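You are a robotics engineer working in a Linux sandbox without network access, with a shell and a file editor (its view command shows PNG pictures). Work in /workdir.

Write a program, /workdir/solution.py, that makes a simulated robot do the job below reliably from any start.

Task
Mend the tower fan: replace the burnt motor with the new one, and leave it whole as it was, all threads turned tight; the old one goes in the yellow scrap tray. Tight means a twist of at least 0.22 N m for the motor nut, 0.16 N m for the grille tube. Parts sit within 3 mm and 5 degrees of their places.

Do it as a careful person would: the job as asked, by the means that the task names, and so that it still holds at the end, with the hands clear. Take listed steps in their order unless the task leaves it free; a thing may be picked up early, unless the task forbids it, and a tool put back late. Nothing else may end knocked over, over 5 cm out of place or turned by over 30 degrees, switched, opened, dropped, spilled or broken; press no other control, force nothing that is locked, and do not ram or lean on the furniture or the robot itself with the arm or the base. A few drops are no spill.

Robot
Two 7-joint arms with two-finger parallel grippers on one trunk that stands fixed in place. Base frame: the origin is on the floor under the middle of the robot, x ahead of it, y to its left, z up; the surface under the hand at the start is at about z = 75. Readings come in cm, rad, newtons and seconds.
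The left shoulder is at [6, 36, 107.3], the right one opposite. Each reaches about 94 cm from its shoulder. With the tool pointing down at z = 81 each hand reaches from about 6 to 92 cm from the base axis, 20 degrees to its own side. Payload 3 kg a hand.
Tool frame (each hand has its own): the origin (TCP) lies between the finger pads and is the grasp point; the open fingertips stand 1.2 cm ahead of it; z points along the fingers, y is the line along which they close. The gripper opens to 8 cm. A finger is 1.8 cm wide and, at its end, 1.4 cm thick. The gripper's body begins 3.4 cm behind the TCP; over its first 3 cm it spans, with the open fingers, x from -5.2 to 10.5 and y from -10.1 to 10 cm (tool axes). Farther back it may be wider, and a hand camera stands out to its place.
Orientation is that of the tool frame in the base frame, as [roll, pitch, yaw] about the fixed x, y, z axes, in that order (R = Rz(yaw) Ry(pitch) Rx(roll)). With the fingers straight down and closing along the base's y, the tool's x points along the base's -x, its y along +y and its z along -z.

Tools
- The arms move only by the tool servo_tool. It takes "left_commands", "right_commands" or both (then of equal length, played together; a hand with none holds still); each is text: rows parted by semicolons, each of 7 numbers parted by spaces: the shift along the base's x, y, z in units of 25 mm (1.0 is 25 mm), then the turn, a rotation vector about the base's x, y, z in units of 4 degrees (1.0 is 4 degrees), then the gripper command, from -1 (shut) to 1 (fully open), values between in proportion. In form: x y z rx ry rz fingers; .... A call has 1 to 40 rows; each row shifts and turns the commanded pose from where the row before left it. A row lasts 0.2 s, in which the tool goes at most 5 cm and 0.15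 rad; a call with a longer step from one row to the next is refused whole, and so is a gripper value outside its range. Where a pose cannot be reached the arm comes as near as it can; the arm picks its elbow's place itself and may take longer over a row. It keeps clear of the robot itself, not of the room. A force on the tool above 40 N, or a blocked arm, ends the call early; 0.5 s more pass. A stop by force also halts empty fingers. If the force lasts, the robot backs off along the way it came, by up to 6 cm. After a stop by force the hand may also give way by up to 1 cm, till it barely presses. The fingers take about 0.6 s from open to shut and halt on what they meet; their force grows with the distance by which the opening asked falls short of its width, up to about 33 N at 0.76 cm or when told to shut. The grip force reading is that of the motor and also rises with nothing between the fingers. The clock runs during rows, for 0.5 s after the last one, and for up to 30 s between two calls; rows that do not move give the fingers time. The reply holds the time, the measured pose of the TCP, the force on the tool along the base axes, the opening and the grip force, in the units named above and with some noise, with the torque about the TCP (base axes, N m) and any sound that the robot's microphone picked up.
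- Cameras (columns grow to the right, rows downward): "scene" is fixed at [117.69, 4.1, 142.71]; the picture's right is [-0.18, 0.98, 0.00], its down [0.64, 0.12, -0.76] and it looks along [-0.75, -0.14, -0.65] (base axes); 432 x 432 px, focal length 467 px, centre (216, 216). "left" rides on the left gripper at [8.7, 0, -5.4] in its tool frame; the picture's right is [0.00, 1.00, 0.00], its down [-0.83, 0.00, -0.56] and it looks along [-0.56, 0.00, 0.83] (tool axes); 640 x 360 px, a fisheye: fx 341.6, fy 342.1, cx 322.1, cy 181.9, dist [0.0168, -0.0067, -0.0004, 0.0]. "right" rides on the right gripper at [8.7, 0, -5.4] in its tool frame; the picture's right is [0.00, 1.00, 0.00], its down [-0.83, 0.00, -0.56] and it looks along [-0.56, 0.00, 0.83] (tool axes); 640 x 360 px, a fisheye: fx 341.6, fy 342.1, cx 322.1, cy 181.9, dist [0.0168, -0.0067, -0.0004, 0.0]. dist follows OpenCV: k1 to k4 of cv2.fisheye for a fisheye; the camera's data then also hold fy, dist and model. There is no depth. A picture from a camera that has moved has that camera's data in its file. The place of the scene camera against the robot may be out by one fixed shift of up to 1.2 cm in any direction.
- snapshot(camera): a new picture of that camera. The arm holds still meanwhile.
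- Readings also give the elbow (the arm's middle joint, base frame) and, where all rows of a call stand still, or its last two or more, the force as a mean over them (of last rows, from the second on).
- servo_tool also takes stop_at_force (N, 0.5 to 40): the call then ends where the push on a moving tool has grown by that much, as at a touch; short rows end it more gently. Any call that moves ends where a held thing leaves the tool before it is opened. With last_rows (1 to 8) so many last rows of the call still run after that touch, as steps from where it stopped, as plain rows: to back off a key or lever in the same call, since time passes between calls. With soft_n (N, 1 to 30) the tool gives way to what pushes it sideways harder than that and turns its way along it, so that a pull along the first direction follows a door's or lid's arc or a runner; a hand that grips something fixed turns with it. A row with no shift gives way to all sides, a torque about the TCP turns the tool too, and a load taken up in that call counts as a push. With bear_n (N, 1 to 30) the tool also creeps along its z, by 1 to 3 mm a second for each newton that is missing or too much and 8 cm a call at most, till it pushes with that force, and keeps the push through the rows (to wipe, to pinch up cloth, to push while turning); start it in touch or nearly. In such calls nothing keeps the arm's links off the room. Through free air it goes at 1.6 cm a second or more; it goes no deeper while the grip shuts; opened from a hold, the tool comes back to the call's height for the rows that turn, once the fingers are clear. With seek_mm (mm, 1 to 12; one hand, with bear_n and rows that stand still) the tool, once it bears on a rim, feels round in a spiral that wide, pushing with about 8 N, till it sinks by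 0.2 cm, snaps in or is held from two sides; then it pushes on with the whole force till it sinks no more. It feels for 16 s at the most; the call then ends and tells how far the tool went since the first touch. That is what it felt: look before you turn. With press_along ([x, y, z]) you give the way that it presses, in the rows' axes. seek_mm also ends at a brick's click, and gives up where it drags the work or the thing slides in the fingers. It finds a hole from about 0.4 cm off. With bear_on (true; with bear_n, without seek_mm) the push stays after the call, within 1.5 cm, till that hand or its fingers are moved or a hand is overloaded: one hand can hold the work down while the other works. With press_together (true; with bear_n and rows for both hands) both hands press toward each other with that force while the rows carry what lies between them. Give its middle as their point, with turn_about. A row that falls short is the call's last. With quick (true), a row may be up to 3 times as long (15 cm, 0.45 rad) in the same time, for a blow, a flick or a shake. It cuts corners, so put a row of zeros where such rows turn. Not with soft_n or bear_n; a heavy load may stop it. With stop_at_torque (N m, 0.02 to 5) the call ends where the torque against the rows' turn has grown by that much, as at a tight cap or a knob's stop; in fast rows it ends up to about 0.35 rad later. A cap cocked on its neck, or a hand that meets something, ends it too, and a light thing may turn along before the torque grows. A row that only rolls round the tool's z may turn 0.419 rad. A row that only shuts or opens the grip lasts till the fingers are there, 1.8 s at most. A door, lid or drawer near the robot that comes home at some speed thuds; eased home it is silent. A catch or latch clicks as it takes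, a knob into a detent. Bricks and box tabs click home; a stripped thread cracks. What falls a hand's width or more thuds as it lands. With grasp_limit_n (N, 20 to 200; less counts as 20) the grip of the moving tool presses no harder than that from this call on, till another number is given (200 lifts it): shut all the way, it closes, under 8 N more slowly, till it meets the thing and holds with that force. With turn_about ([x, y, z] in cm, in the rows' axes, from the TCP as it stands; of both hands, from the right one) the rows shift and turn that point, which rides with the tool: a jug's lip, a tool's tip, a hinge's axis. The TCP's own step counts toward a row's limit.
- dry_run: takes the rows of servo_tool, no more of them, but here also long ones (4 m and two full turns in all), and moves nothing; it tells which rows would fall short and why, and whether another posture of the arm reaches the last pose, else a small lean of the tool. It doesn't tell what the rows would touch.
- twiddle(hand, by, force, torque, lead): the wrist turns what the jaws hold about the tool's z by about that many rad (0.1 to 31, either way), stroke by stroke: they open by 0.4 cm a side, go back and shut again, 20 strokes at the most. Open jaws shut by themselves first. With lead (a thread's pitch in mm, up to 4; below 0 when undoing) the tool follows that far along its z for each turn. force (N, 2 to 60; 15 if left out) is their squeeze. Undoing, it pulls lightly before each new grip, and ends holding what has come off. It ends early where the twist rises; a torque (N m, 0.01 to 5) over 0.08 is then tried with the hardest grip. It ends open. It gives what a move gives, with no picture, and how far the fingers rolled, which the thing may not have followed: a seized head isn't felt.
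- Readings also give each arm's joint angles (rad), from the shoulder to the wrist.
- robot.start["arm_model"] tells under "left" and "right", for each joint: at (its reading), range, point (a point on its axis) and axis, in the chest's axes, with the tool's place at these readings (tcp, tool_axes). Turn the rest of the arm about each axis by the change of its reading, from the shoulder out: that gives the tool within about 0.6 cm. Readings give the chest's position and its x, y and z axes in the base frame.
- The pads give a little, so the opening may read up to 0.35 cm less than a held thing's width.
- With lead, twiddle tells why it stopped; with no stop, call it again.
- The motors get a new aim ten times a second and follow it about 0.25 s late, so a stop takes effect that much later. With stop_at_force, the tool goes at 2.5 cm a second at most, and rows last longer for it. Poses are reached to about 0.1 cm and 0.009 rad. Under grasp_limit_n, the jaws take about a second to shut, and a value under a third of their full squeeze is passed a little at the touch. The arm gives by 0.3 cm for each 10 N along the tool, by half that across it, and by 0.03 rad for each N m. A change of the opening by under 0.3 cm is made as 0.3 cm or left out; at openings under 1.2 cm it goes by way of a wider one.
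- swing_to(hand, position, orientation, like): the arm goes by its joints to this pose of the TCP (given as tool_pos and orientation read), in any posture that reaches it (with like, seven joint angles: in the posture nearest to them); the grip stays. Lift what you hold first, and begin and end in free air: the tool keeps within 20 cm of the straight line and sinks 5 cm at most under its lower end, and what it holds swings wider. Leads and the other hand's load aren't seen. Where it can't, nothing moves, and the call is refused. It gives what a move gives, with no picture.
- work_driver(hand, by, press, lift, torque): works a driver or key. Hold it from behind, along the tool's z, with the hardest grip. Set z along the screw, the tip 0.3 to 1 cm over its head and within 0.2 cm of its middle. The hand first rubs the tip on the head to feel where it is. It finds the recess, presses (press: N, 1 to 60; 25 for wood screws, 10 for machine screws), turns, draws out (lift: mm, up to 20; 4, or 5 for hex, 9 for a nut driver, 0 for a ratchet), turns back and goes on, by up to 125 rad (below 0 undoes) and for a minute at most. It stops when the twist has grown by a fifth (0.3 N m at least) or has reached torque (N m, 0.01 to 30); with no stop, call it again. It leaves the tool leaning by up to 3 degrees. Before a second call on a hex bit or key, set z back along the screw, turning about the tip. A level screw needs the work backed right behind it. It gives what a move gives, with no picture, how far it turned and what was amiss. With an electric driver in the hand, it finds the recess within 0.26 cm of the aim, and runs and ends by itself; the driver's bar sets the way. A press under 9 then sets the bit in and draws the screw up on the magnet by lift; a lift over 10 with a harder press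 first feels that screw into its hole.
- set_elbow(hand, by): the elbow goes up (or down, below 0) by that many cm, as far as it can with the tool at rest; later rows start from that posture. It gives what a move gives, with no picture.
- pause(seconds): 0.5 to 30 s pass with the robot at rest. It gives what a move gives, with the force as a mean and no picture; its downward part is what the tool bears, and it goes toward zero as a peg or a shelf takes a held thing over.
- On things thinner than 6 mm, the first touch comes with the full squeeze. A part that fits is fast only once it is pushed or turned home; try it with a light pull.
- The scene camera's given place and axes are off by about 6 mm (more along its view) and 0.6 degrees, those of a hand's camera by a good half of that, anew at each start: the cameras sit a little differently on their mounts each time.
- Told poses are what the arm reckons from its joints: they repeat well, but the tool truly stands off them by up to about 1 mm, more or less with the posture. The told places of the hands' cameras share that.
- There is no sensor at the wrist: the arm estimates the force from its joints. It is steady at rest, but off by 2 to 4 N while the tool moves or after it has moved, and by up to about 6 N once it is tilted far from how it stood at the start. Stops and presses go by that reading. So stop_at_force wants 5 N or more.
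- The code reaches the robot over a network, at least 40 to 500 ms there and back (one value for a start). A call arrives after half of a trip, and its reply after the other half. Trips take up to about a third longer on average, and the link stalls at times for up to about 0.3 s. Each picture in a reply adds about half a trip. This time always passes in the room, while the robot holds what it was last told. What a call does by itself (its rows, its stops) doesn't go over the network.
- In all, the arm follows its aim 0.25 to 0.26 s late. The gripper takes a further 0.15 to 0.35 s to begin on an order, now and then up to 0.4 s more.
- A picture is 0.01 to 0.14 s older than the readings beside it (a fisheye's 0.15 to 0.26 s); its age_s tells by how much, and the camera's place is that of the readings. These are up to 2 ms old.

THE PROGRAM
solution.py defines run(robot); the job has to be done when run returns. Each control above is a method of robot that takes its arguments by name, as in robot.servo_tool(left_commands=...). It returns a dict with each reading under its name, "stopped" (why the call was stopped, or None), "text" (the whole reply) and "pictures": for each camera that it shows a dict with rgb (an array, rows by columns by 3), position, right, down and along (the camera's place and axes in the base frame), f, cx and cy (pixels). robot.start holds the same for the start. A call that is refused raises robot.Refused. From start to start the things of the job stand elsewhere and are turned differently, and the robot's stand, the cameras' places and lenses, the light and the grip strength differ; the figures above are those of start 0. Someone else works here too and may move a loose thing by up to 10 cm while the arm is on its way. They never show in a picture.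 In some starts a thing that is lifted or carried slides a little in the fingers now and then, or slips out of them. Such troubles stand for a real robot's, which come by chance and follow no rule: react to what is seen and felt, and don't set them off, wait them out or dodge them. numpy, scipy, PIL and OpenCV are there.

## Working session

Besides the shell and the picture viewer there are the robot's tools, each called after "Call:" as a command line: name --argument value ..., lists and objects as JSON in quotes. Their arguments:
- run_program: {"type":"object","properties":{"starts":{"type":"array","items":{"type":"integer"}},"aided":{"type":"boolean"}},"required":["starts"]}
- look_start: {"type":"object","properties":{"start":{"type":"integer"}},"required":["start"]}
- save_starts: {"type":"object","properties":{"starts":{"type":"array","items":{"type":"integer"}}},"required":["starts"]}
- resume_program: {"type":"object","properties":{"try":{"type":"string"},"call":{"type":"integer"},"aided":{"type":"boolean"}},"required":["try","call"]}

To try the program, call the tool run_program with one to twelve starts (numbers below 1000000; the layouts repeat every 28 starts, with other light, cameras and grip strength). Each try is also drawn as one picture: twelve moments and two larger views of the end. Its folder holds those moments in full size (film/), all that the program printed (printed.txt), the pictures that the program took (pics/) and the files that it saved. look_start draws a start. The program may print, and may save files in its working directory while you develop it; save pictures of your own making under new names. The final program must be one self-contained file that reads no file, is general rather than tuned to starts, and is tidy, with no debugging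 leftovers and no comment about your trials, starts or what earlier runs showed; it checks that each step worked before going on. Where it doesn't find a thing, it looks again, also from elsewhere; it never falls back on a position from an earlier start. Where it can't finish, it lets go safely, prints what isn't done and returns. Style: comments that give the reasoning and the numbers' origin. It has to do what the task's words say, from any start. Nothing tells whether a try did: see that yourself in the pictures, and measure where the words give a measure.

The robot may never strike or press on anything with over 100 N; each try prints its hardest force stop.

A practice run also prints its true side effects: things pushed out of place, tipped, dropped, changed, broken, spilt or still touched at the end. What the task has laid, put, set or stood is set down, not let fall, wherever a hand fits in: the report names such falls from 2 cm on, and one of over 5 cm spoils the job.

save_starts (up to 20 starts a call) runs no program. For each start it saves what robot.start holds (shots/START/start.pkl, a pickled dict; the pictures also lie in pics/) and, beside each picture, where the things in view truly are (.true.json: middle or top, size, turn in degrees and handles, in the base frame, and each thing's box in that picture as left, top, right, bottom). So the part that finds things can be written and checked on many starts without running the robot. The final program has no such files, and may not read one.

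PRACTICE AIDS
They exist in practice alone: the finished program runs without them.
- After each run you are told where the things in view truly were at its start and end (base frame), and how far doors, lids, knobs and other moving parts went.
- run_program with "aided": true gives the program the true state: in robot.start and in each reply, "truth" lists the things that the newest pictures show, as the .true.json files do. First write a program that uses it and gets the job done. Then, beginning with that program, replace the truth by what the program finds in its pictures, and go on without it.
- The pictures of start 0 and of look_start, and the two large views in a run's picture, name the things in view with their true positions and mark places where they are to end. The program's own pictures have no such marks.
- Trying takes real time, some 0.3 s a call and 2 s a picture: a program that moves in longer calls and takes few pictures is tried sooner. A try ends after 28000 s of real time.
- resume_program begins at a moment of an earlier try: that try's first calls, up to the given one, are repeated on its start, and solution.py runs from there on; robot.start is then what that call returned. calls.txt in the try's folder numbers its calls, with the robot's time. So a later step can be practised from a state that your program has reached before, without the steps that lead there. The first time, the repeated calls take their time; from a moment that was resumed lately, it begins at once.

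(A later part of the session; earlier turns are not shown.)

View /workdir/v/ov0.png

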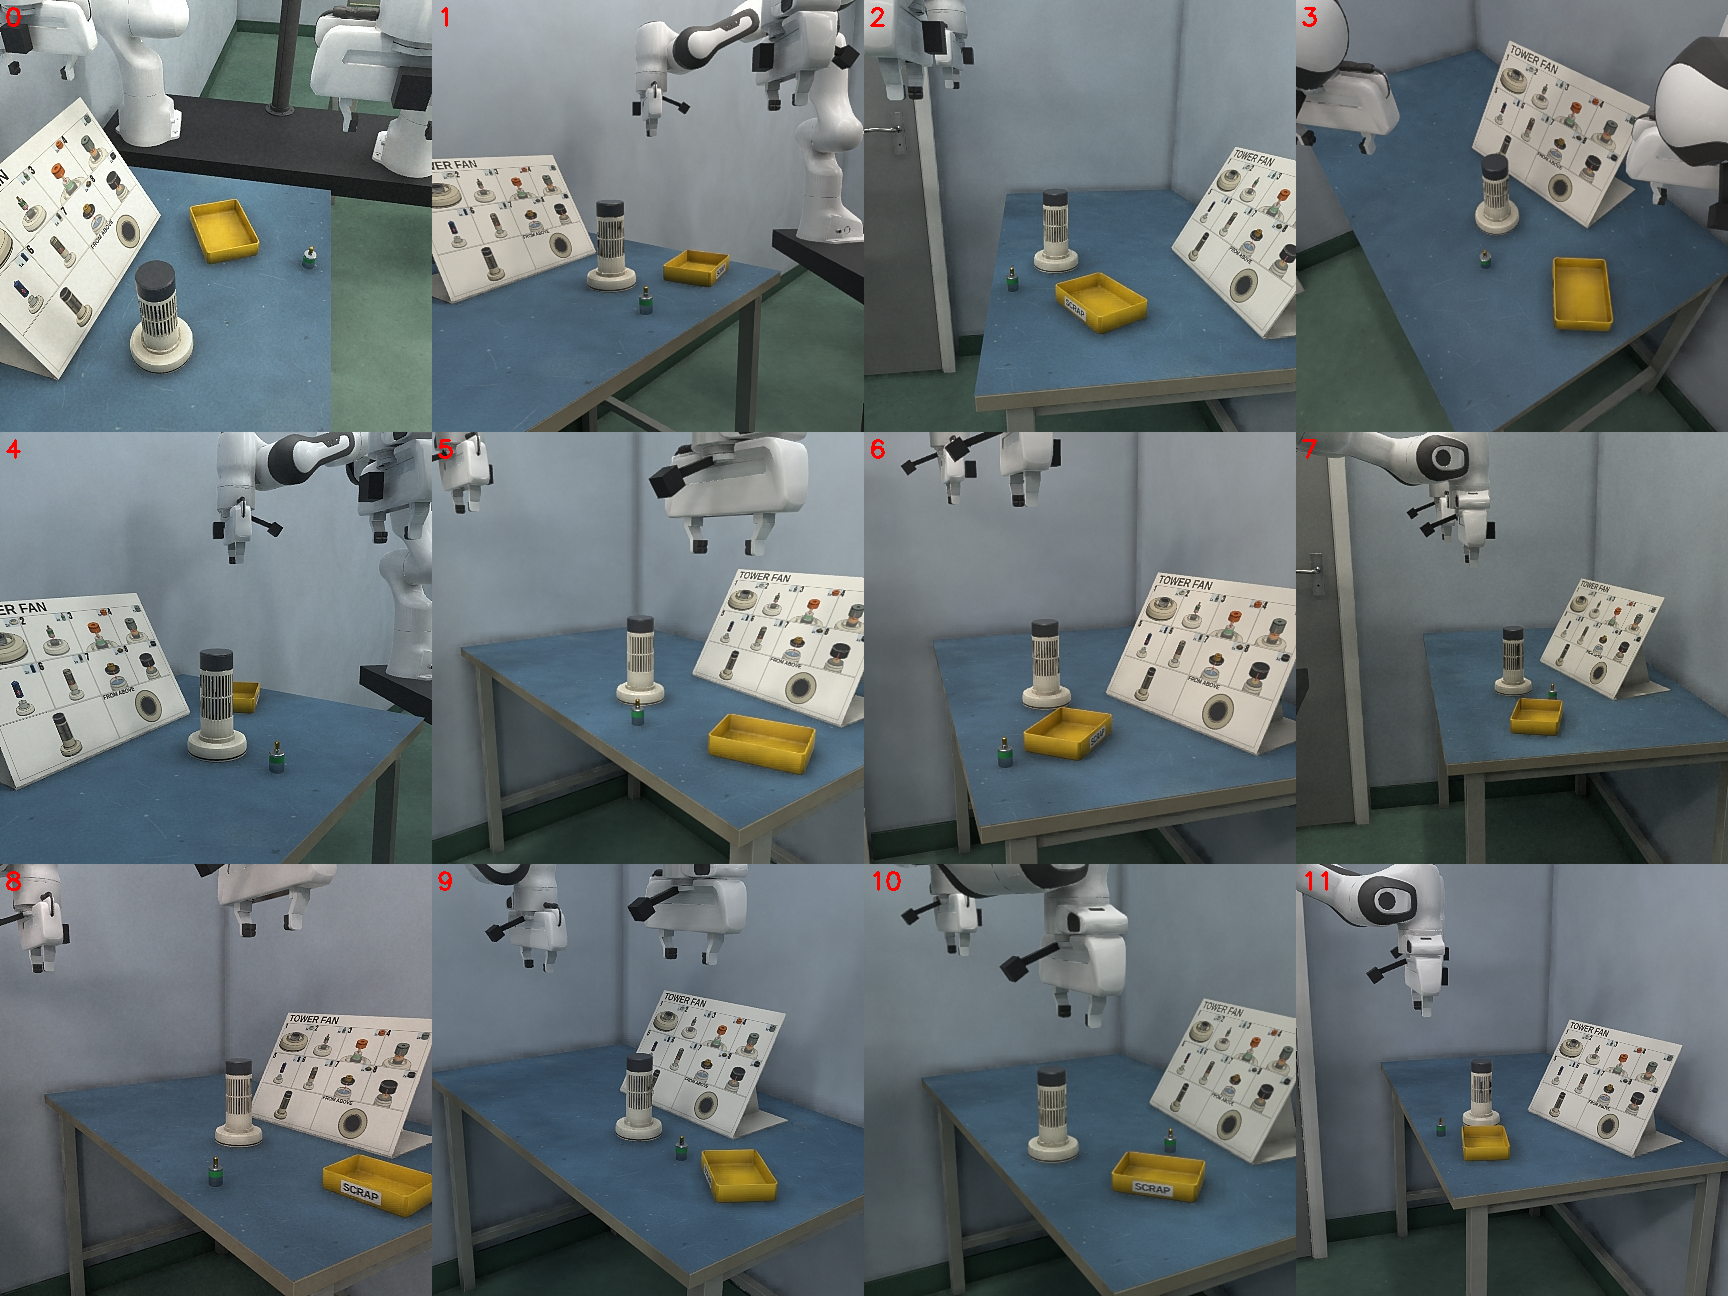

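View /workdir/v/ov1.png

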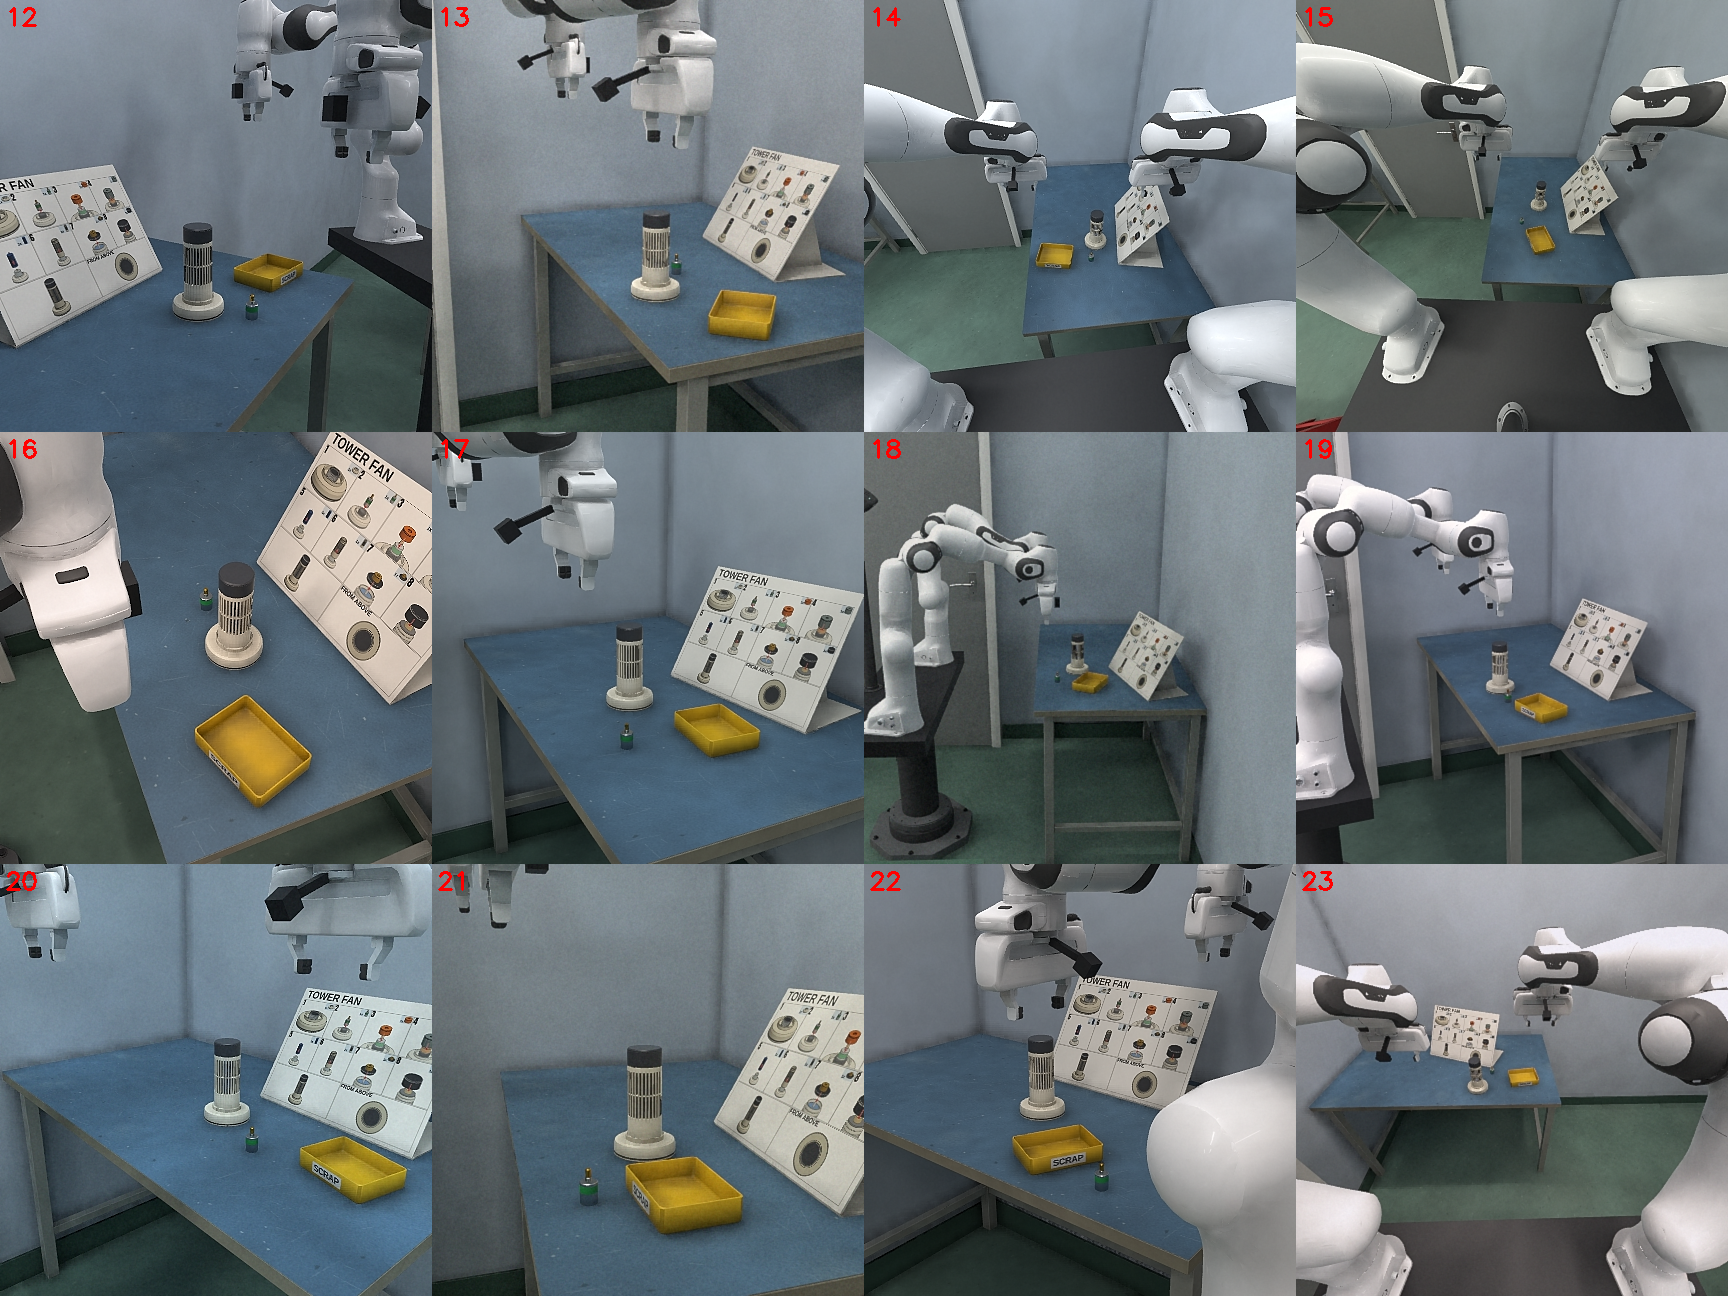

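```bash
cd /workdir; cat > lib0.py <<'E'
import numpy as np, cv2, pickle, time
from scipy.spatial.transform import Rotation as Rot
np.set_printoptions(precision=2,suppress=True,linewidth=200)
def Rz(a): return Rot.from_euler('z',a).as_matrix()
DOWN=np.diag([-1.,1,-1])
class R:
    def __init__(s,robot):
        s.r=robot; s.last=robot.start; s.g={'left':1,'right':1}; s.n=0
    def pos(s,h): return np.array(s.last[h+'_tool_pos'])
    def rot(s,h): return Rot.from_euler('xyz',s.last[h+'_orientation']).as_matrix()
    def call(s,name,**k):
        r=getattr(s.r,name)(**k)
        if 'left_tool_pos' in r: s.last=r
        return r
    def rows(s,h,p,Rm=None,g=None,step=4.,astep=.12,still=0):
        if g is not None: s.g[h]=g
        d=np.array(p,float)-s.pos(h)
        w=np.zeros(3) if Rm is None else Rot.from_matrix(Rm@s.rot(h).T).as_rotvec()
        n=int(max(1,np.ceil(np.linalg.norm(d)/step),np.ceil(np.linalg.norm(w)/astep)))
        row=' '.join('%.5f'%v for v in [*(d/n/2.5),*(np.degrees(w)/n/4),s.g[h]])
        return ';'.join([row]*n+['0 0 0 0 0 0 %.4f'%s.g[h]]*still)
    def move(s,h,p,Rm=None,g=None,step=4.,astep=.12,still=0,**k):
        r=s.call('servo_tool',**{h+'_commands':s.rows(h,p,Rm,g,step,astep,still)},**k)
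        s.say(h,'move',r); return r
    def say(s,h,what,r):
        print('%6.1f'%r['time'],what,h,r[h+'_tool_pos'],r[h+'_orientation'],'F',r[h+'_ft_force'],'T',r[h+'_ft_torque'],'w',r[h+'_grip_width'],r[h+'_gripper_force'],'stop',r['stopped'],{k:v for k,v in r.items() if not k.startswith(('left','right','chest','text','pict','time','stopped','truth'))})
    def snap(s,cam,name):
        r=s.r.snapshot(camera=cam)
        p=r['pictures'][cam]
        pickle.dump(dict(pic=p,truth=r.get('truth'),state={k:v for k,v in s.last.items() if k not in('pictures',)}),open(name+'.pkl','wb'))
        cv2.imwrite(name+'.png',p['rgb'][:,:,::-1])
        return r
def campose(c,target,up=(0,0,1)):
    a=np.array(target,float)-c; a/=np.linalg.norm(a)
    rt=np.cross(a,up); rt/=np.linalg.norm(rt); dn=np.cross(a,rt)
    Cw=np.stack([rt,dn,a],1)
    Ct=np.array([[0,1,0],[-.8268,0,-.5625],[-.5625,0,.8268]]).T
    Rm=Rot.from_matrix(Cw@Ct.T).as_matrix()
    return np.array(c)-Rm@[8.7,0,-5.4],Rm
E
cat lib0.py > solution.py; cat >> solution.py <<'E'
def run(robot):
    s=R(robot)
    print([a for a in dir(robot) if not a.startswith('_')])
    print(robot.start['truth'])
    c=np.array([61.6,-33.8,88.3]); y=np.radians(173)
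    ex=np.array([np.cos(y),np.sin(y),0]); n=-np.array([-np.sin(y),np.cos(y),0])
    print(n)
    r=s.move('right',[45,-50,125]); print(r['text'],list(r['pictures']))
    nn=n*np.cos(.45)+np.array([0,0,1])*np.sin(.45)
    up=np.array([0,0,1])*np.cos(.45)-n*np.sin(.45)
    i=0
    for u,v,d in [(0,3,26),(-15,9,15),(-5,9,15),(5,9,15),(15,9,15),(15,2,15),(5,2,15),(-5,3,15)]:
        t=c+n*2+ex*u+up*v
        p,Rm=campose(t+nn*d+up*2,t)
        p[2]=max(p[2],96 if u<1 else 85)
        print(p)
        r=s.move('left',p,Rm)
        r=s.snap('left','leaf%d'%i); i+=1
    print(r['text'],r.keys())
E
```

```text
(no output)
```

Call:
run_program --starts '[0]' --aided true

```text
start 0: the program ran to its end; ended at 16 s after 17 calls; force stops 1, the hardest at 46 N; side effects: tf cap is still touched; picture: runs/003_start0/film.png
truly, at the start (base frame, cm): tower fan base middle [74.4, -12.4, 77.0], turned 161.0 degrees; new motor middle [50.3, 11.0, 77.4], turned 161.0 degrees; blower drum middle [74.4, -12.4, 86.5], turned 161.0 degrees; grille tube middle [74.4, -12.4, 84.2], turned 161.0 degrees; top cap middle [74.4, -12.4, 91.5], turned 161.0 degrees; yellow scrap tray top [45.3, -7.2, 75.4], turned -153.0 degrees; tower fan leaflet middle [61.6, -33.8, 88.3], turned 173.0 degrees
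truly, at the end (base frame, cm): tower fan base middle [74.0, -12.7, 77.5], turned 177.0 degrees; new motor middle [50.3, 11.0, 77.4], turned 161.0 degrees; blower drum middle [75.1, -12.9, 87.0], turned 161.0 degrees; grille tube middle [74.8, -12.8, 84.7], turned 177.0 degrees; top cap middle [75.6, -12.9, 91.9], turned 177.0 degrees; yellow scrap tray top [45.3, -7.2, 75.4], turned -153.0 degrees; tower fan leaflet middle [61.6, -33.8, 88.3], turned 173.0 degrees; yellow scrap tray middle [45.3, -7.2, 76.7], turned -153.0 degrees
e: [0.8, -0.1, -0.9]
left_ft_torque: [0.05, 0.15, -0.18]
left_grip_width: 8.01
left_gripper_force: 0.0
left_joint angles: [0.241, 0.251, 0.098, 1.513, -0.024, 1.377, 0.342]
left_elbow: [21.2, 31.41, 135.89]
right_tool_pos: [46.89, -44.86, 120.43]
right_orientation: [3.122, -0.012, -3.114]
right_ft_force: [3.6, 5.1, -3.9]
right_ft_torque: [-0.08, 0.22, -0.02]
right_grip_width: 8.01
right_gripper_force: 0.0
right_joint angles: [-0.08, -0.44, -0.115, 2.171, -0.033, 1.422, -0.206]
right_elbow: [-0.1, -36.5, 139.39]
right joints allow a turn about the tool's z of: [2.443, -4.538]
chest position: [-0.0, 0.01, 107.3]
chest axes: [[1.0, 0.0, -0.0001], [0.0, 1.0, -0.0001], [0.0001, 0.0001, 1.0]]
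stops so far: 1, the hardest at 46 N
stopped in row 5 (right hand): the force on the tool passed its limit at 46 N (the readings are from after the stop); the commanded pose is now the measured one []
[ 63.7  -16.69  96.  ]
   6.1 move left [63.67, -16.54, 95.94] [0.023, -1.501, 1.428] F [1.0, -0.8, 1.4] T [-0.15, 0.15, -0.4] w 8.01 0.1 stop None {'stops so far': '1, the hardest at 46 N'}
[ 77.12 -30.47  96.11]
   7.7 move left [71.7, -24.6, 96.77] [-1.738, -1.552, -3.091] F [-0.5, 2.4, 14.2] T [1.11, -0.44, -0.24] w 8.01 0.1 stop None {'stops so far': '1, the hardest at 46 N'}
[ 67.2  -29.25  96.11]
   9.0 move left [67.04, -29.36, 96.18] [-0.257, -1.548, 1.705] F [-0.7, -0.2, 12.4] T [0.85, -0.68, -0.17] w 8.01 0.1 stop None {'stops so far': '1, the hardest at 46 N'}
[ 57.27 -28.04  96.11]
  10.4 move left [57.1, -28.0, 95.74] [-0.087, -1.543, 1.539] F [0.3, -1.4, 7.9] T [0.46, -0.72, -0.52] w 8.01 0.0 stop None {'stops so far': '1, the hardest at 46 N'}
[ 47.34 -26.82  96.11]
  11.9 move left [47.34, -26.75, 95.64] [0.56, -1.526, 0.88] F [1.0, -1.0, -0.3] T [-0.26, 0.12, -0.28] w 8.01 0.1 stop None {'stops so far': '1, the hardest at 46 N'}
[ 47.72 -23.8   89.81]
  13.0 move left [47.63, -23.87, 89.86] [0.218, -1.551, 1.227] F [0.8, -0.9, -1.0] T [-0.51, 0.1, -0.41] w 8.01 0.2 stop None {'stops so far': '1, the hardest at 46 N'}
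[ 57.64 -25.01  89.81]
  14.5 move left [57.72, -24.91, 89.79] [-0.04, -1.566, 1.489] F [2.0, -0.3, 0.2] T [-0.32, 0.24, -0.51] w 8.01 0.0 stop None {'stops so far': '1, the hardest at 46 N'}
[ 67.51 -26.66  96.  ]
  15.8 move left [67.47, -26.72, 96.06] [-0.18, -1.557, 1.63] F [-1.8, -0.1, 0.7] T [-0.22, 0.1, -0.16] w 8.01 0.1 stop None {'stops so far': '1, the hardest at 46 N'}
taken dict_keys(['stopped', 'text', 'taken', 'truth', 'pictures'])
```

```bash
cd /workdir; ls runs/003_start0 runs/003_start0/*/; cat runs/003_start0/calls.txt | head -30; head -c 2500 runs/003_start0/printed.txt; python3 -c "
import cv2,numpy as np,glob
f=sorted(glob.glob('runs/003_start0/**/leaf*.png',recursive=True));print(f)
a=[cv2.imread(x) for x in f]
cv2.imwrite('v/a.png',np.vstack([np.hstack(a[i*2:i*2+2]) for i in range(4)]))"
```

```text
runs/003_start0:
calls.txt
film
film.png
leaf0.pkl
leaf0.png
leaf1.pkl
leaf1.png
leaf2.pkl
leaf2.png
leaf3.pkl
leaf3.png
leaf4.pkl
leaf4.png
leaf5.pkl
leaf5.png
leaf6.pkl
leaf6.png
leaf7.pkl
leaf7.png
pics
printed.txt
solution.py

runs/003_start0/film/:
00_0s.png
01_0s.png
02_6s.png
03_6s.png
04_6s.png
05_6s.png
06_12s.png
07_12s.png
08_12s.png
09_12s.png
10_16s.png
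11_16s.png

runs/003_start0/pics/:
000_left.json
000_left.png
000_right.json
000_right.png
000_scene.json
000_scene.png
004_left.json
004_left.png
006_left.json
006_left.png
008_left.json
008_left.png
010_left.json
010_left.png
013_left.json
013_left.png
015_left.json
015_left.png
017_left.json
017_left.png
019_left.json
019_left.png
1 1.8 s servo_tool
2 6.1 s servo_tool
3 6.2 s snapshot
4 7.7 s servo_tool
5 7.8 s snapshot
6 9.0 s servo_tool
7 9.1 s snapshot
8 10.4 s servo_tool
9 10.4 s snapshot
10 11.9 s servo_tool
11 11.9 s snapshot
12 13.0 s servo_tool
13 13.1 s snapshot
14 14.5 s servo_tool
15 14.6 s snapshot
16 15.8 s servo_tool
17 15.9 s snapshot
['Refused', 'start']
[{'name': 'tower fan base', 'centre': [74.4, -12.4, 77.0], 'size': [10.4, 10.4, 4.0], 'yaw': 161.0, 'tilt': 0, 'foot_top_z': [75.0, 79.0]}, {'name': 'new motor', 'centre': [50.3, 11.0, 77.4], 'size': [2.4, 2.4, 4.8], 'yaw': 161.0, 'tilt': 0, 'foot_top_z': [75.0, 79.8]}, {'name': 'blower drum', 'centre': [74.4, -12.4, 86.5], 'size': [4.1, 4.1, 10.3], 'yaw': 161.0, 'tilt': 0, 'foot_top_z': [81.4, 91.7]}, {'name': 'grille tube', 'centre': [74.4, -12.4, 84.2], 'size': [5.7, 5.7, 13.2], 'yaw': 161.0, 'tilt': 0, 'foot_top_z': [77.6, 90.8]}, {'name': 'top cap', 'centre': [74.4, -12.4, 91.5], 'size': [5.8, 5.8, 2.9], 'yaw': 161.0, 'tilt': 0, 'foot_top_z': [90.0, 92.9]}, {'name': 'yellow scrap tray', 'top': [45.3, -7.2, 75.4], 'size': [13.8, 9.8], 'yaw': -153.0}, {'name': 'tower fan leaflet', 'centre': [61.6, -33.8, 88.3], 'size': [42.0, 19.3, 26.5], 'yaw': 173.0, 'tilt': 0, 'foot_top_z': [75.0, 101.5]}]
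[ 0.12  0.99 -0.  ]
   1.8 move right [46.89, -44.86, 120.43] [3.122, -0.012, -3.114] F [3.6, 5.1, -3.9] T [-0.08, 0.22, -0.02] w 8.01 0.0 stop stopped in row 5 (right hand): the force on the tool passed its limit at 46 N (the readings are from after the stop); the commanded pose is now the measured one {'stops so far': '1, the hardest at 46 N'}
time: 1.8
left_tool_pos: [66.55, 15.57, 115.91]
left_orientation: [-3.142, 0.0, 3.141]
left_ft_force: [0.8, -0.1, -0.9]
left_ft_torque: [0.05, 0.15, -0.18]
left_grip_width: 8.01
left_gripper_force: 0.0
left_joint angles: [0.241, 0.251, 0.098, 1.513, -0.024, 1.377, 0.342]
left_elbow: [21.2, 31.41, 135.89]
right_tool_pos: [46.89, -44.86, 120.43]
right_orientation: [3.122, -0.012, -3.114]
right_ft_force: [3.6, 5.1, -3.9]
right_ft_torque: [-0.08, 0.22, -0.02]
right_grip_width: 8.01
right_gripper_force: 0.0
right_joint angles: [-0.08, -0.44, -0.115, 2.171, -0.033, 1.422, -0.206]
right_elbow: [-0.1, -36.5, 139.39]
right joints allow a turn about the tool's z of: [2.443, -4.538]
chest position: [-0.0, 0.01, 107.3]
chest axes: [[1.0, 0.0, -0.0001], [0.0, 1.0, -0.0001], [0.0001, 0.0001, 1.0]]
stops so far: 1, the hardest at 46 N
stopped in row 5 (right hand): the force on the tool passed its limit at 46 N (the readings are from after the stop); the commanded pose is now the measured one []
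[ 63.7  -16.69  96.  ]
   6.1 move left [63.67, -16.54, 95.94] [0.023, -1.501, 1.428] F [1.0, -0.8, 1.4] T [-0.15, 0.15, -0.4] w 8.01 0.1 stop None {'stops so far': '1, the hardest at 46 N'}
[ 77.12 -30.47  96.11]
   7.7 move ['runs/003_start0/leaf0.png', 'runs/003_start0/leaf1.png', 'runs/003_start0/leaf2.png', 'runs/003_start0/leaf3.png', 'runs/003_start0/leaf4.png', 'runs/003_start0/leaf5.png', 'runs/003_start0/leaf6.png', 'runs/003_start0/leaf7.png']
```

View /workdir/v/a.png

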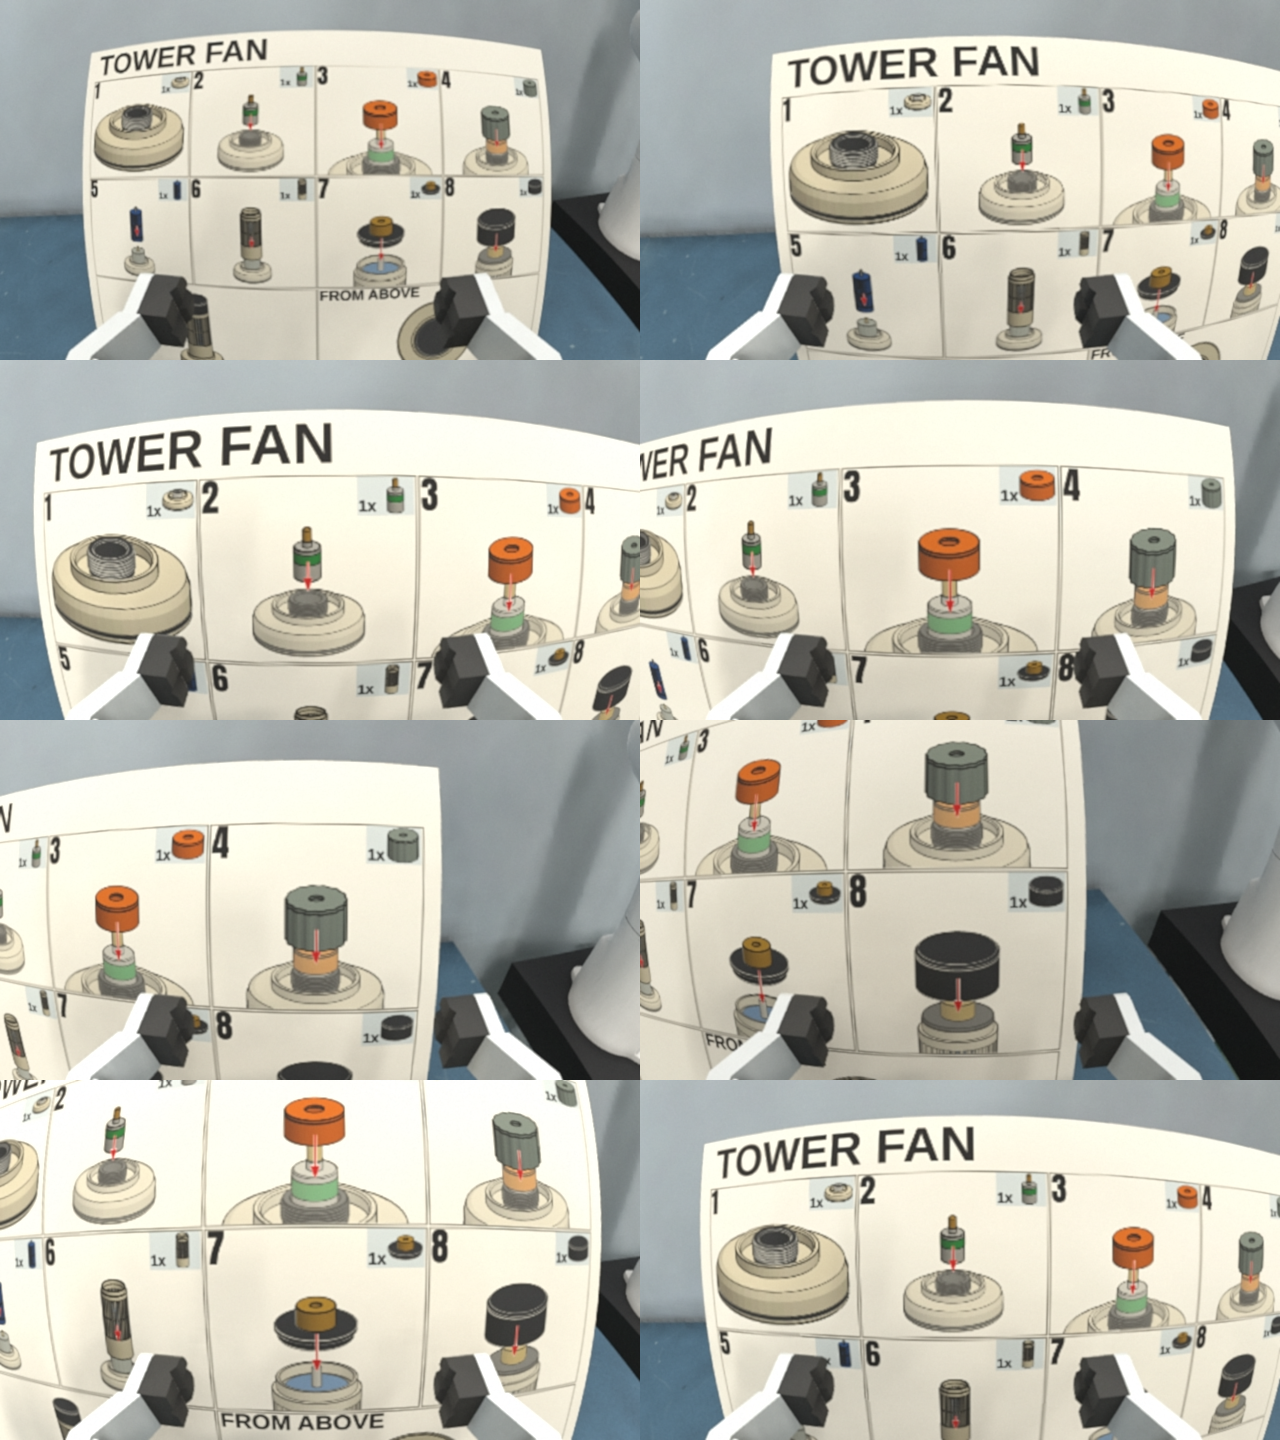

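```bash
cd /workdir
cat > lib0.py <<'E'
import numpy as np, cv2, pickle, time
from scipy.spatial.transform import Rotation as Rot
np.set_printoptions(precision=2,suppress=True,linewidth=200)
def Rz(a): return Rot.from_euler('z',a).as_matrix()
def Ry(a): return Rot.from_euler('y',a).as_matrix()
DOWN=np.diag([-1.,1,-1])
def down(yaw,lean=0): return Rz(np.radians(yaw))@Ry(-np.radians(lean))@DOWN
class R:
    def __init__(s,robot):
        s.r=robot; s.last=robot.start; s.g={h:(1 if s.last[h+'_grip_width']>7.9 else -1 if s.last[h+'_gripper_force']>3 else s.last[h+'_grip_width']/4-1) for h in('left','right')}; s.n=0
        s.cmd={}
        for h in s.g: s.sync(h)
        s.truth={}; s.note(robot.start)
    def note(s,r):
        for t in r.get('truth') or []: s.truth[t['name']]=t
    def sync(s,h): s.cmd[h]=(s.pos(h),s.rot(h))
    def pos(s,h): return np.array(s.last[h+'_tool_pos'])
    def rot(s,h): return Rot.from_euler('xyz',s.last[h+'_orientation']).as_matrix()
    def call(s,name,**k):
        r=getattr(s.r,name)(**k)
        if 'left_tool_pos' in r: s.last=r
        s.note(r)
        return r
    def do(s,name,hand,**k):
        r=s.call(name,hand=hand,**k); s.sync(hand); s.say(hand,name,r); return r
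    def rows(s,h,p,Rm=None,g=None,step=4.,astep=.12,still=0):
        if g is not None: s.g[h]=g
        p0,R0=s.cmd[h]
        if Rm is None: Rm=R0
        d=np.array(p,float)-p0
        w=Rot.from_matrix(Rm@R0.T).as_rotvec()
        n=int(max(1,np.ceil(np.linalg.norm(d)/step),np.ceil(np.linalg.norm(w)/astep)))
        s.cmd[h]=(np.array(p,float),Rm)
        row=' '.join('%.5f'%v for v in [*(d/n/2.5),*(np.degrees(w)/n/4),s.g[h]])
        return ';'.join([row]*n+['0 0 0 0 0 0 %.4f'%s.g[h]]*still)
    def move(s,h,p,Rm=None,g=None,step=4.,astep=.12,still=0,**k):
        r=s.call('servo_tool',**{h+'_commands':s.rows(h,p,Rm,g,step,astep,still)},**k)
        if r['stopped'] or 'bear_n' in k or 'soft_n' in k: s.sync(h)
        s.say(h,'move',r); return r
    def rel(s,h,d,turn=0,**k):
        return s.move(h,s.cmd[h][0]+d,Rz(turn)@s.cmd[h][1],**k)
    def grip(s,h,w,still=2,**k):
        return s.move(h,s.cmd[h][0],g=w/4-1,still=still,**k)
    def say(s,h,what,r):
        ex={k:v for k,v in r.items() if not k.startswith(('left','right','chest','text','pict','time','stop','truth'))}
        tail=[l for l in r['text'].split('\n') if not l.startswith(('left_','right_','chest','time','stops so')) and 'joints allow' not in l]
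        print('%5.1f'%r['time'],what,h[0],r[h+'_tool_pos'],'yaw %.0f'%np.degrees(np.arctan2(-s.rot(h)[0,1],s.rot(h)[1,1])),'F',r[h+'_ft_force'],'T',r[h+'_ft_torque'],'w',r[h+'_grip_width'],r[h+'_gripper_force'],'|'.join(tail))
    def snap(s,cam,name,show=False):
        r=s.r.snapshot(camera=cam); s.note(r)
        p=r['pictures'][cam]
        pickle.dump(dict(pic=p,truth=r.get('truth'),state={k:v for k,v in s.last.items() if k not in('pictures',)}),open(name+'.pkl','wb'))
        cv2.imwrite(name+'.png',p['rgb'][:,:,::-1])
        if show:
            for t in r.get('truth') or []:
                if 'leaflet' not in t['name'] and 'tray' not in t['name']: print('     ',t['name'],t.get('centre'),t['size'],t['yaw'],t.get('tilt'),t.get('foot_top_z'))
        return r
def campose(c,target,up=(0,0,1)):
    a=np.array(target,float)-c; a/=np.linalg.norm(a)
    rt=np.cross(a,up); rt/=np.linalg.norm(rt); dn=np.cross(a,rt)
    Cw=np.stack([rt,dn,a],1)
    Ct=np.array([[0,1,0],[-.8268,0,-.5625],[-.5625,0,.8268]]).T
    Rm=Rot.from_matrix(Cw@Ct.T).as_matrix()
    return np.array(c)-Rm@[8.7,0,-5.4],Rm
E
cat > mk.sh <<'E'
#!/bin/bash
cat /workdir/lib0.py - > /workdir/solution.py
E
cat > mont.py <<'E'
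import sys,cv2,numpy as np,glob
# usage: mont.py cols scale files...
c=int(sys.argv[1]); sc=float(sys.argv[2]); f=sys.argv[3:]
a=[cv2.imread(x) for x in f]
H=max(x.shape[0] for x in a);W=max(x.shape[1] for x in a)
b=[]
for x,n in zip(a,f):
    y=np.zeros((H,W,3),np.uint8); y[:x.shape[0],:x.shape[1]]=x
    y=cv2.resize(y,None,fx=sc,fy=sc,interpolation=cv2.INTER_CUBIC if sc>1 else cv2.INTER_AREA)
    cv2.putText(y,n.split('/')[-1][:-4],(3,14),0,.5,(0,0,255),1); b.append(y)
while len(b)%c:b.append(np.zeros_like(b[0]))
cv2.imwrite('/workdir/v/a.png',np.vstack([np.hstack(b[i:i+c]) for i in range(0,len(b),c)]))
E
chmod +x mk.sh; ./mk.sh <<'E'
def run(robot):
    s=R(robot)
    f=np.array(s.truth['tower fan base']['centre']); f[2]=0
    s.move('left',f+[-5,0,108],down(-25))
    s.snap('left','a0')
    s.move('left',f+[0,0,97],down(-25))
    s.snap('left','a1')
    s.call('pause',seconds=1); s.say('left','pause',s.last)
    s.move('left',f+[0,0,91.6],down(-25))
    s.snap('left','a2')
    s.grip('left',0)
    s.rel('left',[0,0,.5],step=.1,still=3)
    s.rel('left',[0,0,1],step=.1,still=3)
    s.call('pause',seconds=1); s.say('left','pause',s.last)
    s.snap('left','a3',True)
    s.snap('scene','a4',True)
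E
```

```text
(no output)
```

Call:
run_program --starts '[1]' --aided true

```text
start 1: the program ran to its end; ended at 16 s after 13 calls; force stops 0; side effects: tf cap is still touched; picture: runs/004_start1/film.png
truly, at the start (base frame, cm): tower fan base middle [74.3, 4.8, 77.0], turned -137.0 degrees; new motor middle [68.3, 20.1, 77.4], turned -168.0 degrees; blower drum middle [74.3, 4.8, 86.5], turned -137.0 degrees; grille tube middle [74.3, 4.8, 84.2], turned -137.0 degrees; top cap middle [74.3, 4.8, 91.5], turned -137.0 degrees; yellow scrap tray top [54.6, 0.3, 75.4], turned -122.0 degrees; yellow scrap tray middle [54.6, 0.3, 76.7], turned -122.0 degrees
truly, at the end (base frame, cm): tower fan base middle [74.3, 4.8, 78.5], turned -137.0 degrees; new motor middle [68.3, 20.1, 77.4], turned -168.0 degrees; blower drum middle [74.3, 4.7, 88.1], turned -137.0 degrees; grille tube middle [74.3, 4.7, 85.8], turned -137.0 degrees; top cap middle [74.3, 4.7, 93.0], turned -137.0 degrees; yellow scrap tray top [54.6, 0.3, 75.4], turned -122.0 degrees; yellow scrap tray middle [54.6, 0.3, 76.7], turned -122.0 degrees; tower fan leaflet middle [98.9, -9.5, 88.3], turned -128.0 degrees
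  2.2 move l [69.36, 4.76, 108.01] yaw -25 F [-0.6, 0.4, -0.5] T [-0.01, -0.29, -0.03] w 7.99 0.0 
  3.9 move l [74.34, 4.77, 96.97] yaw -25 F [0.0, 0.7, -1.6] T [-0.04, -0.13, -0.04] w 7.99 0.0 
  5.7 pause l [74.32, 4.79, 96.97] yaw -25 F [0.1, 0.7, -1.3] T [-0.13, -0.07, 0.05] w 7.99 0.0 
  6.7 move l [74.33, 4.77, 91.56] yaw -25 F [-1.0, -1.2, -1.4] T [0.22, -0.27, -0.01] w 7.99 0.1 
  8.5 move l [74.37, 4.81, 91.55] yaw -25 F [-1.2, 1.2, -1.9] T [0.06, -0.27, 0.07] w 5.72 33.1 
 10.7 move l [74.28, 4.76, 91.83] yaw -25 F [-0.7, 0.0, -9.0] T [-0.22, -0.2, 0.05] w 5.72 33.3 
 14.1 move l [74.35, 4.79, 93.07] yaw -25 F [-0.8, -0.6, -8.1] T [0.02, 0.09, -0.01] w 5.72 32.3 
 15.7 pause l [74.35, 4.79, 93.08] yaw -25 F [-0.8, -0.6, -8.1] T [0.01, 0.1, -0.02] w 5.72 32.8 
      tower fan base [74.3, 4.8, 78.5] [10.4, 10.4, 4.0] -137.0 0 [76.5, 80.5]
      new motor [68.3, 20.1, 77.4] [2.4, 2.4, 4.8] -168.0 0 [75.0, 79.8]
      blower drum [74.3, 4.7, 88.1] [4.1, 4.1, 10.3] -137.0 0 [82.9, 93.2]
      grille tube [74.3, 4.7, 85.8] [5.7, 5.7, 13.2] -137.0 0 [79.1, 92.4]
      top cap [74.3, 4.7, 93.0] [5.8, 5.8, 2.9] -137.0 0 [91.6, 94.5]
      tower fan base [74.3, 4.8, 78.5] [10.4, 10.4, 4.0] -137.0 0 [76.5, 80.5]
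      new motor [68.3, 20.1, 77.4] [2.4, 2.4, 4.8] -168.0 0 [75.0, 79.8]
      blower drum [74.3, 4.7, 88.1] [4.1, 4.1, 10.3] -137.0 0 [82.9, 93.2]
      grille tube [74.3, 4.7, 85.8] [5.7, 5.7, 13.2] -137.0 0 [79.1, 92.4]
      top cap [74.3, 4.7, 93.0] [5.8, 5.8, 2.9] -137.0 0 [91.6, 94.5]
```

```bash
cd /workdir; python3 mont.py 2 1.2 runs/004_start1/a{0,1,2,3}.png
```

```text
(no output)
```

View /workdir/v/a.png

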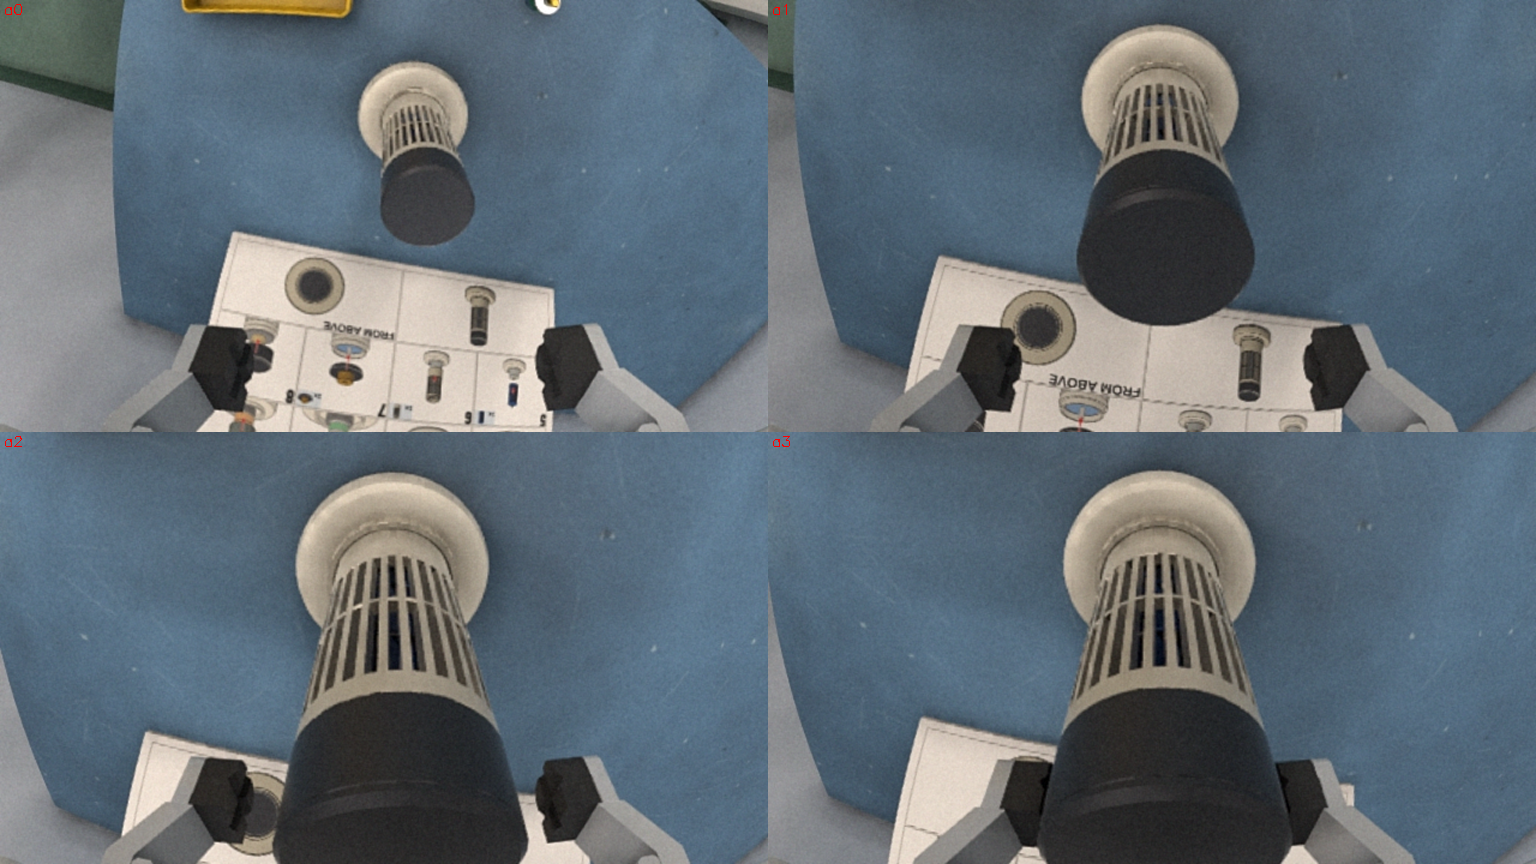

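```bash
cd /workdir; ./mk.sh <<'E'
def run(robot):
    s=R(robot)
    for i in range(4):
        s.rel('left',[0,0,0],turn=.1,astep=.03,still=3)
        s.snap('left','b%d'%i,True)
    s.rel('left',[0,0,0],turn=.8,astep=.05,still=3)
    s.snap('left','b4',True)
    s.rel('left',[0,0,0],turn=-1.2,astep=.05,still=3)
    s.snap('left','b5',True)
E
cat runs/004_start1/calls.txt
```

```text
1 2.2 s servo_tool
2 2.3 s snapshot
3 3.9 s servo_tool
4 4.0 s snapshot
5 5.7 s pause
6 6.7 s servo_tool
7 6.8 s snapshot
8 8.5 s servo_tool
9 10.7 s servo_tool
10 14.1 s servo_tool
11 15.7 s pause
12 15.8 s snapshot
13 16.0 s snapshot
```

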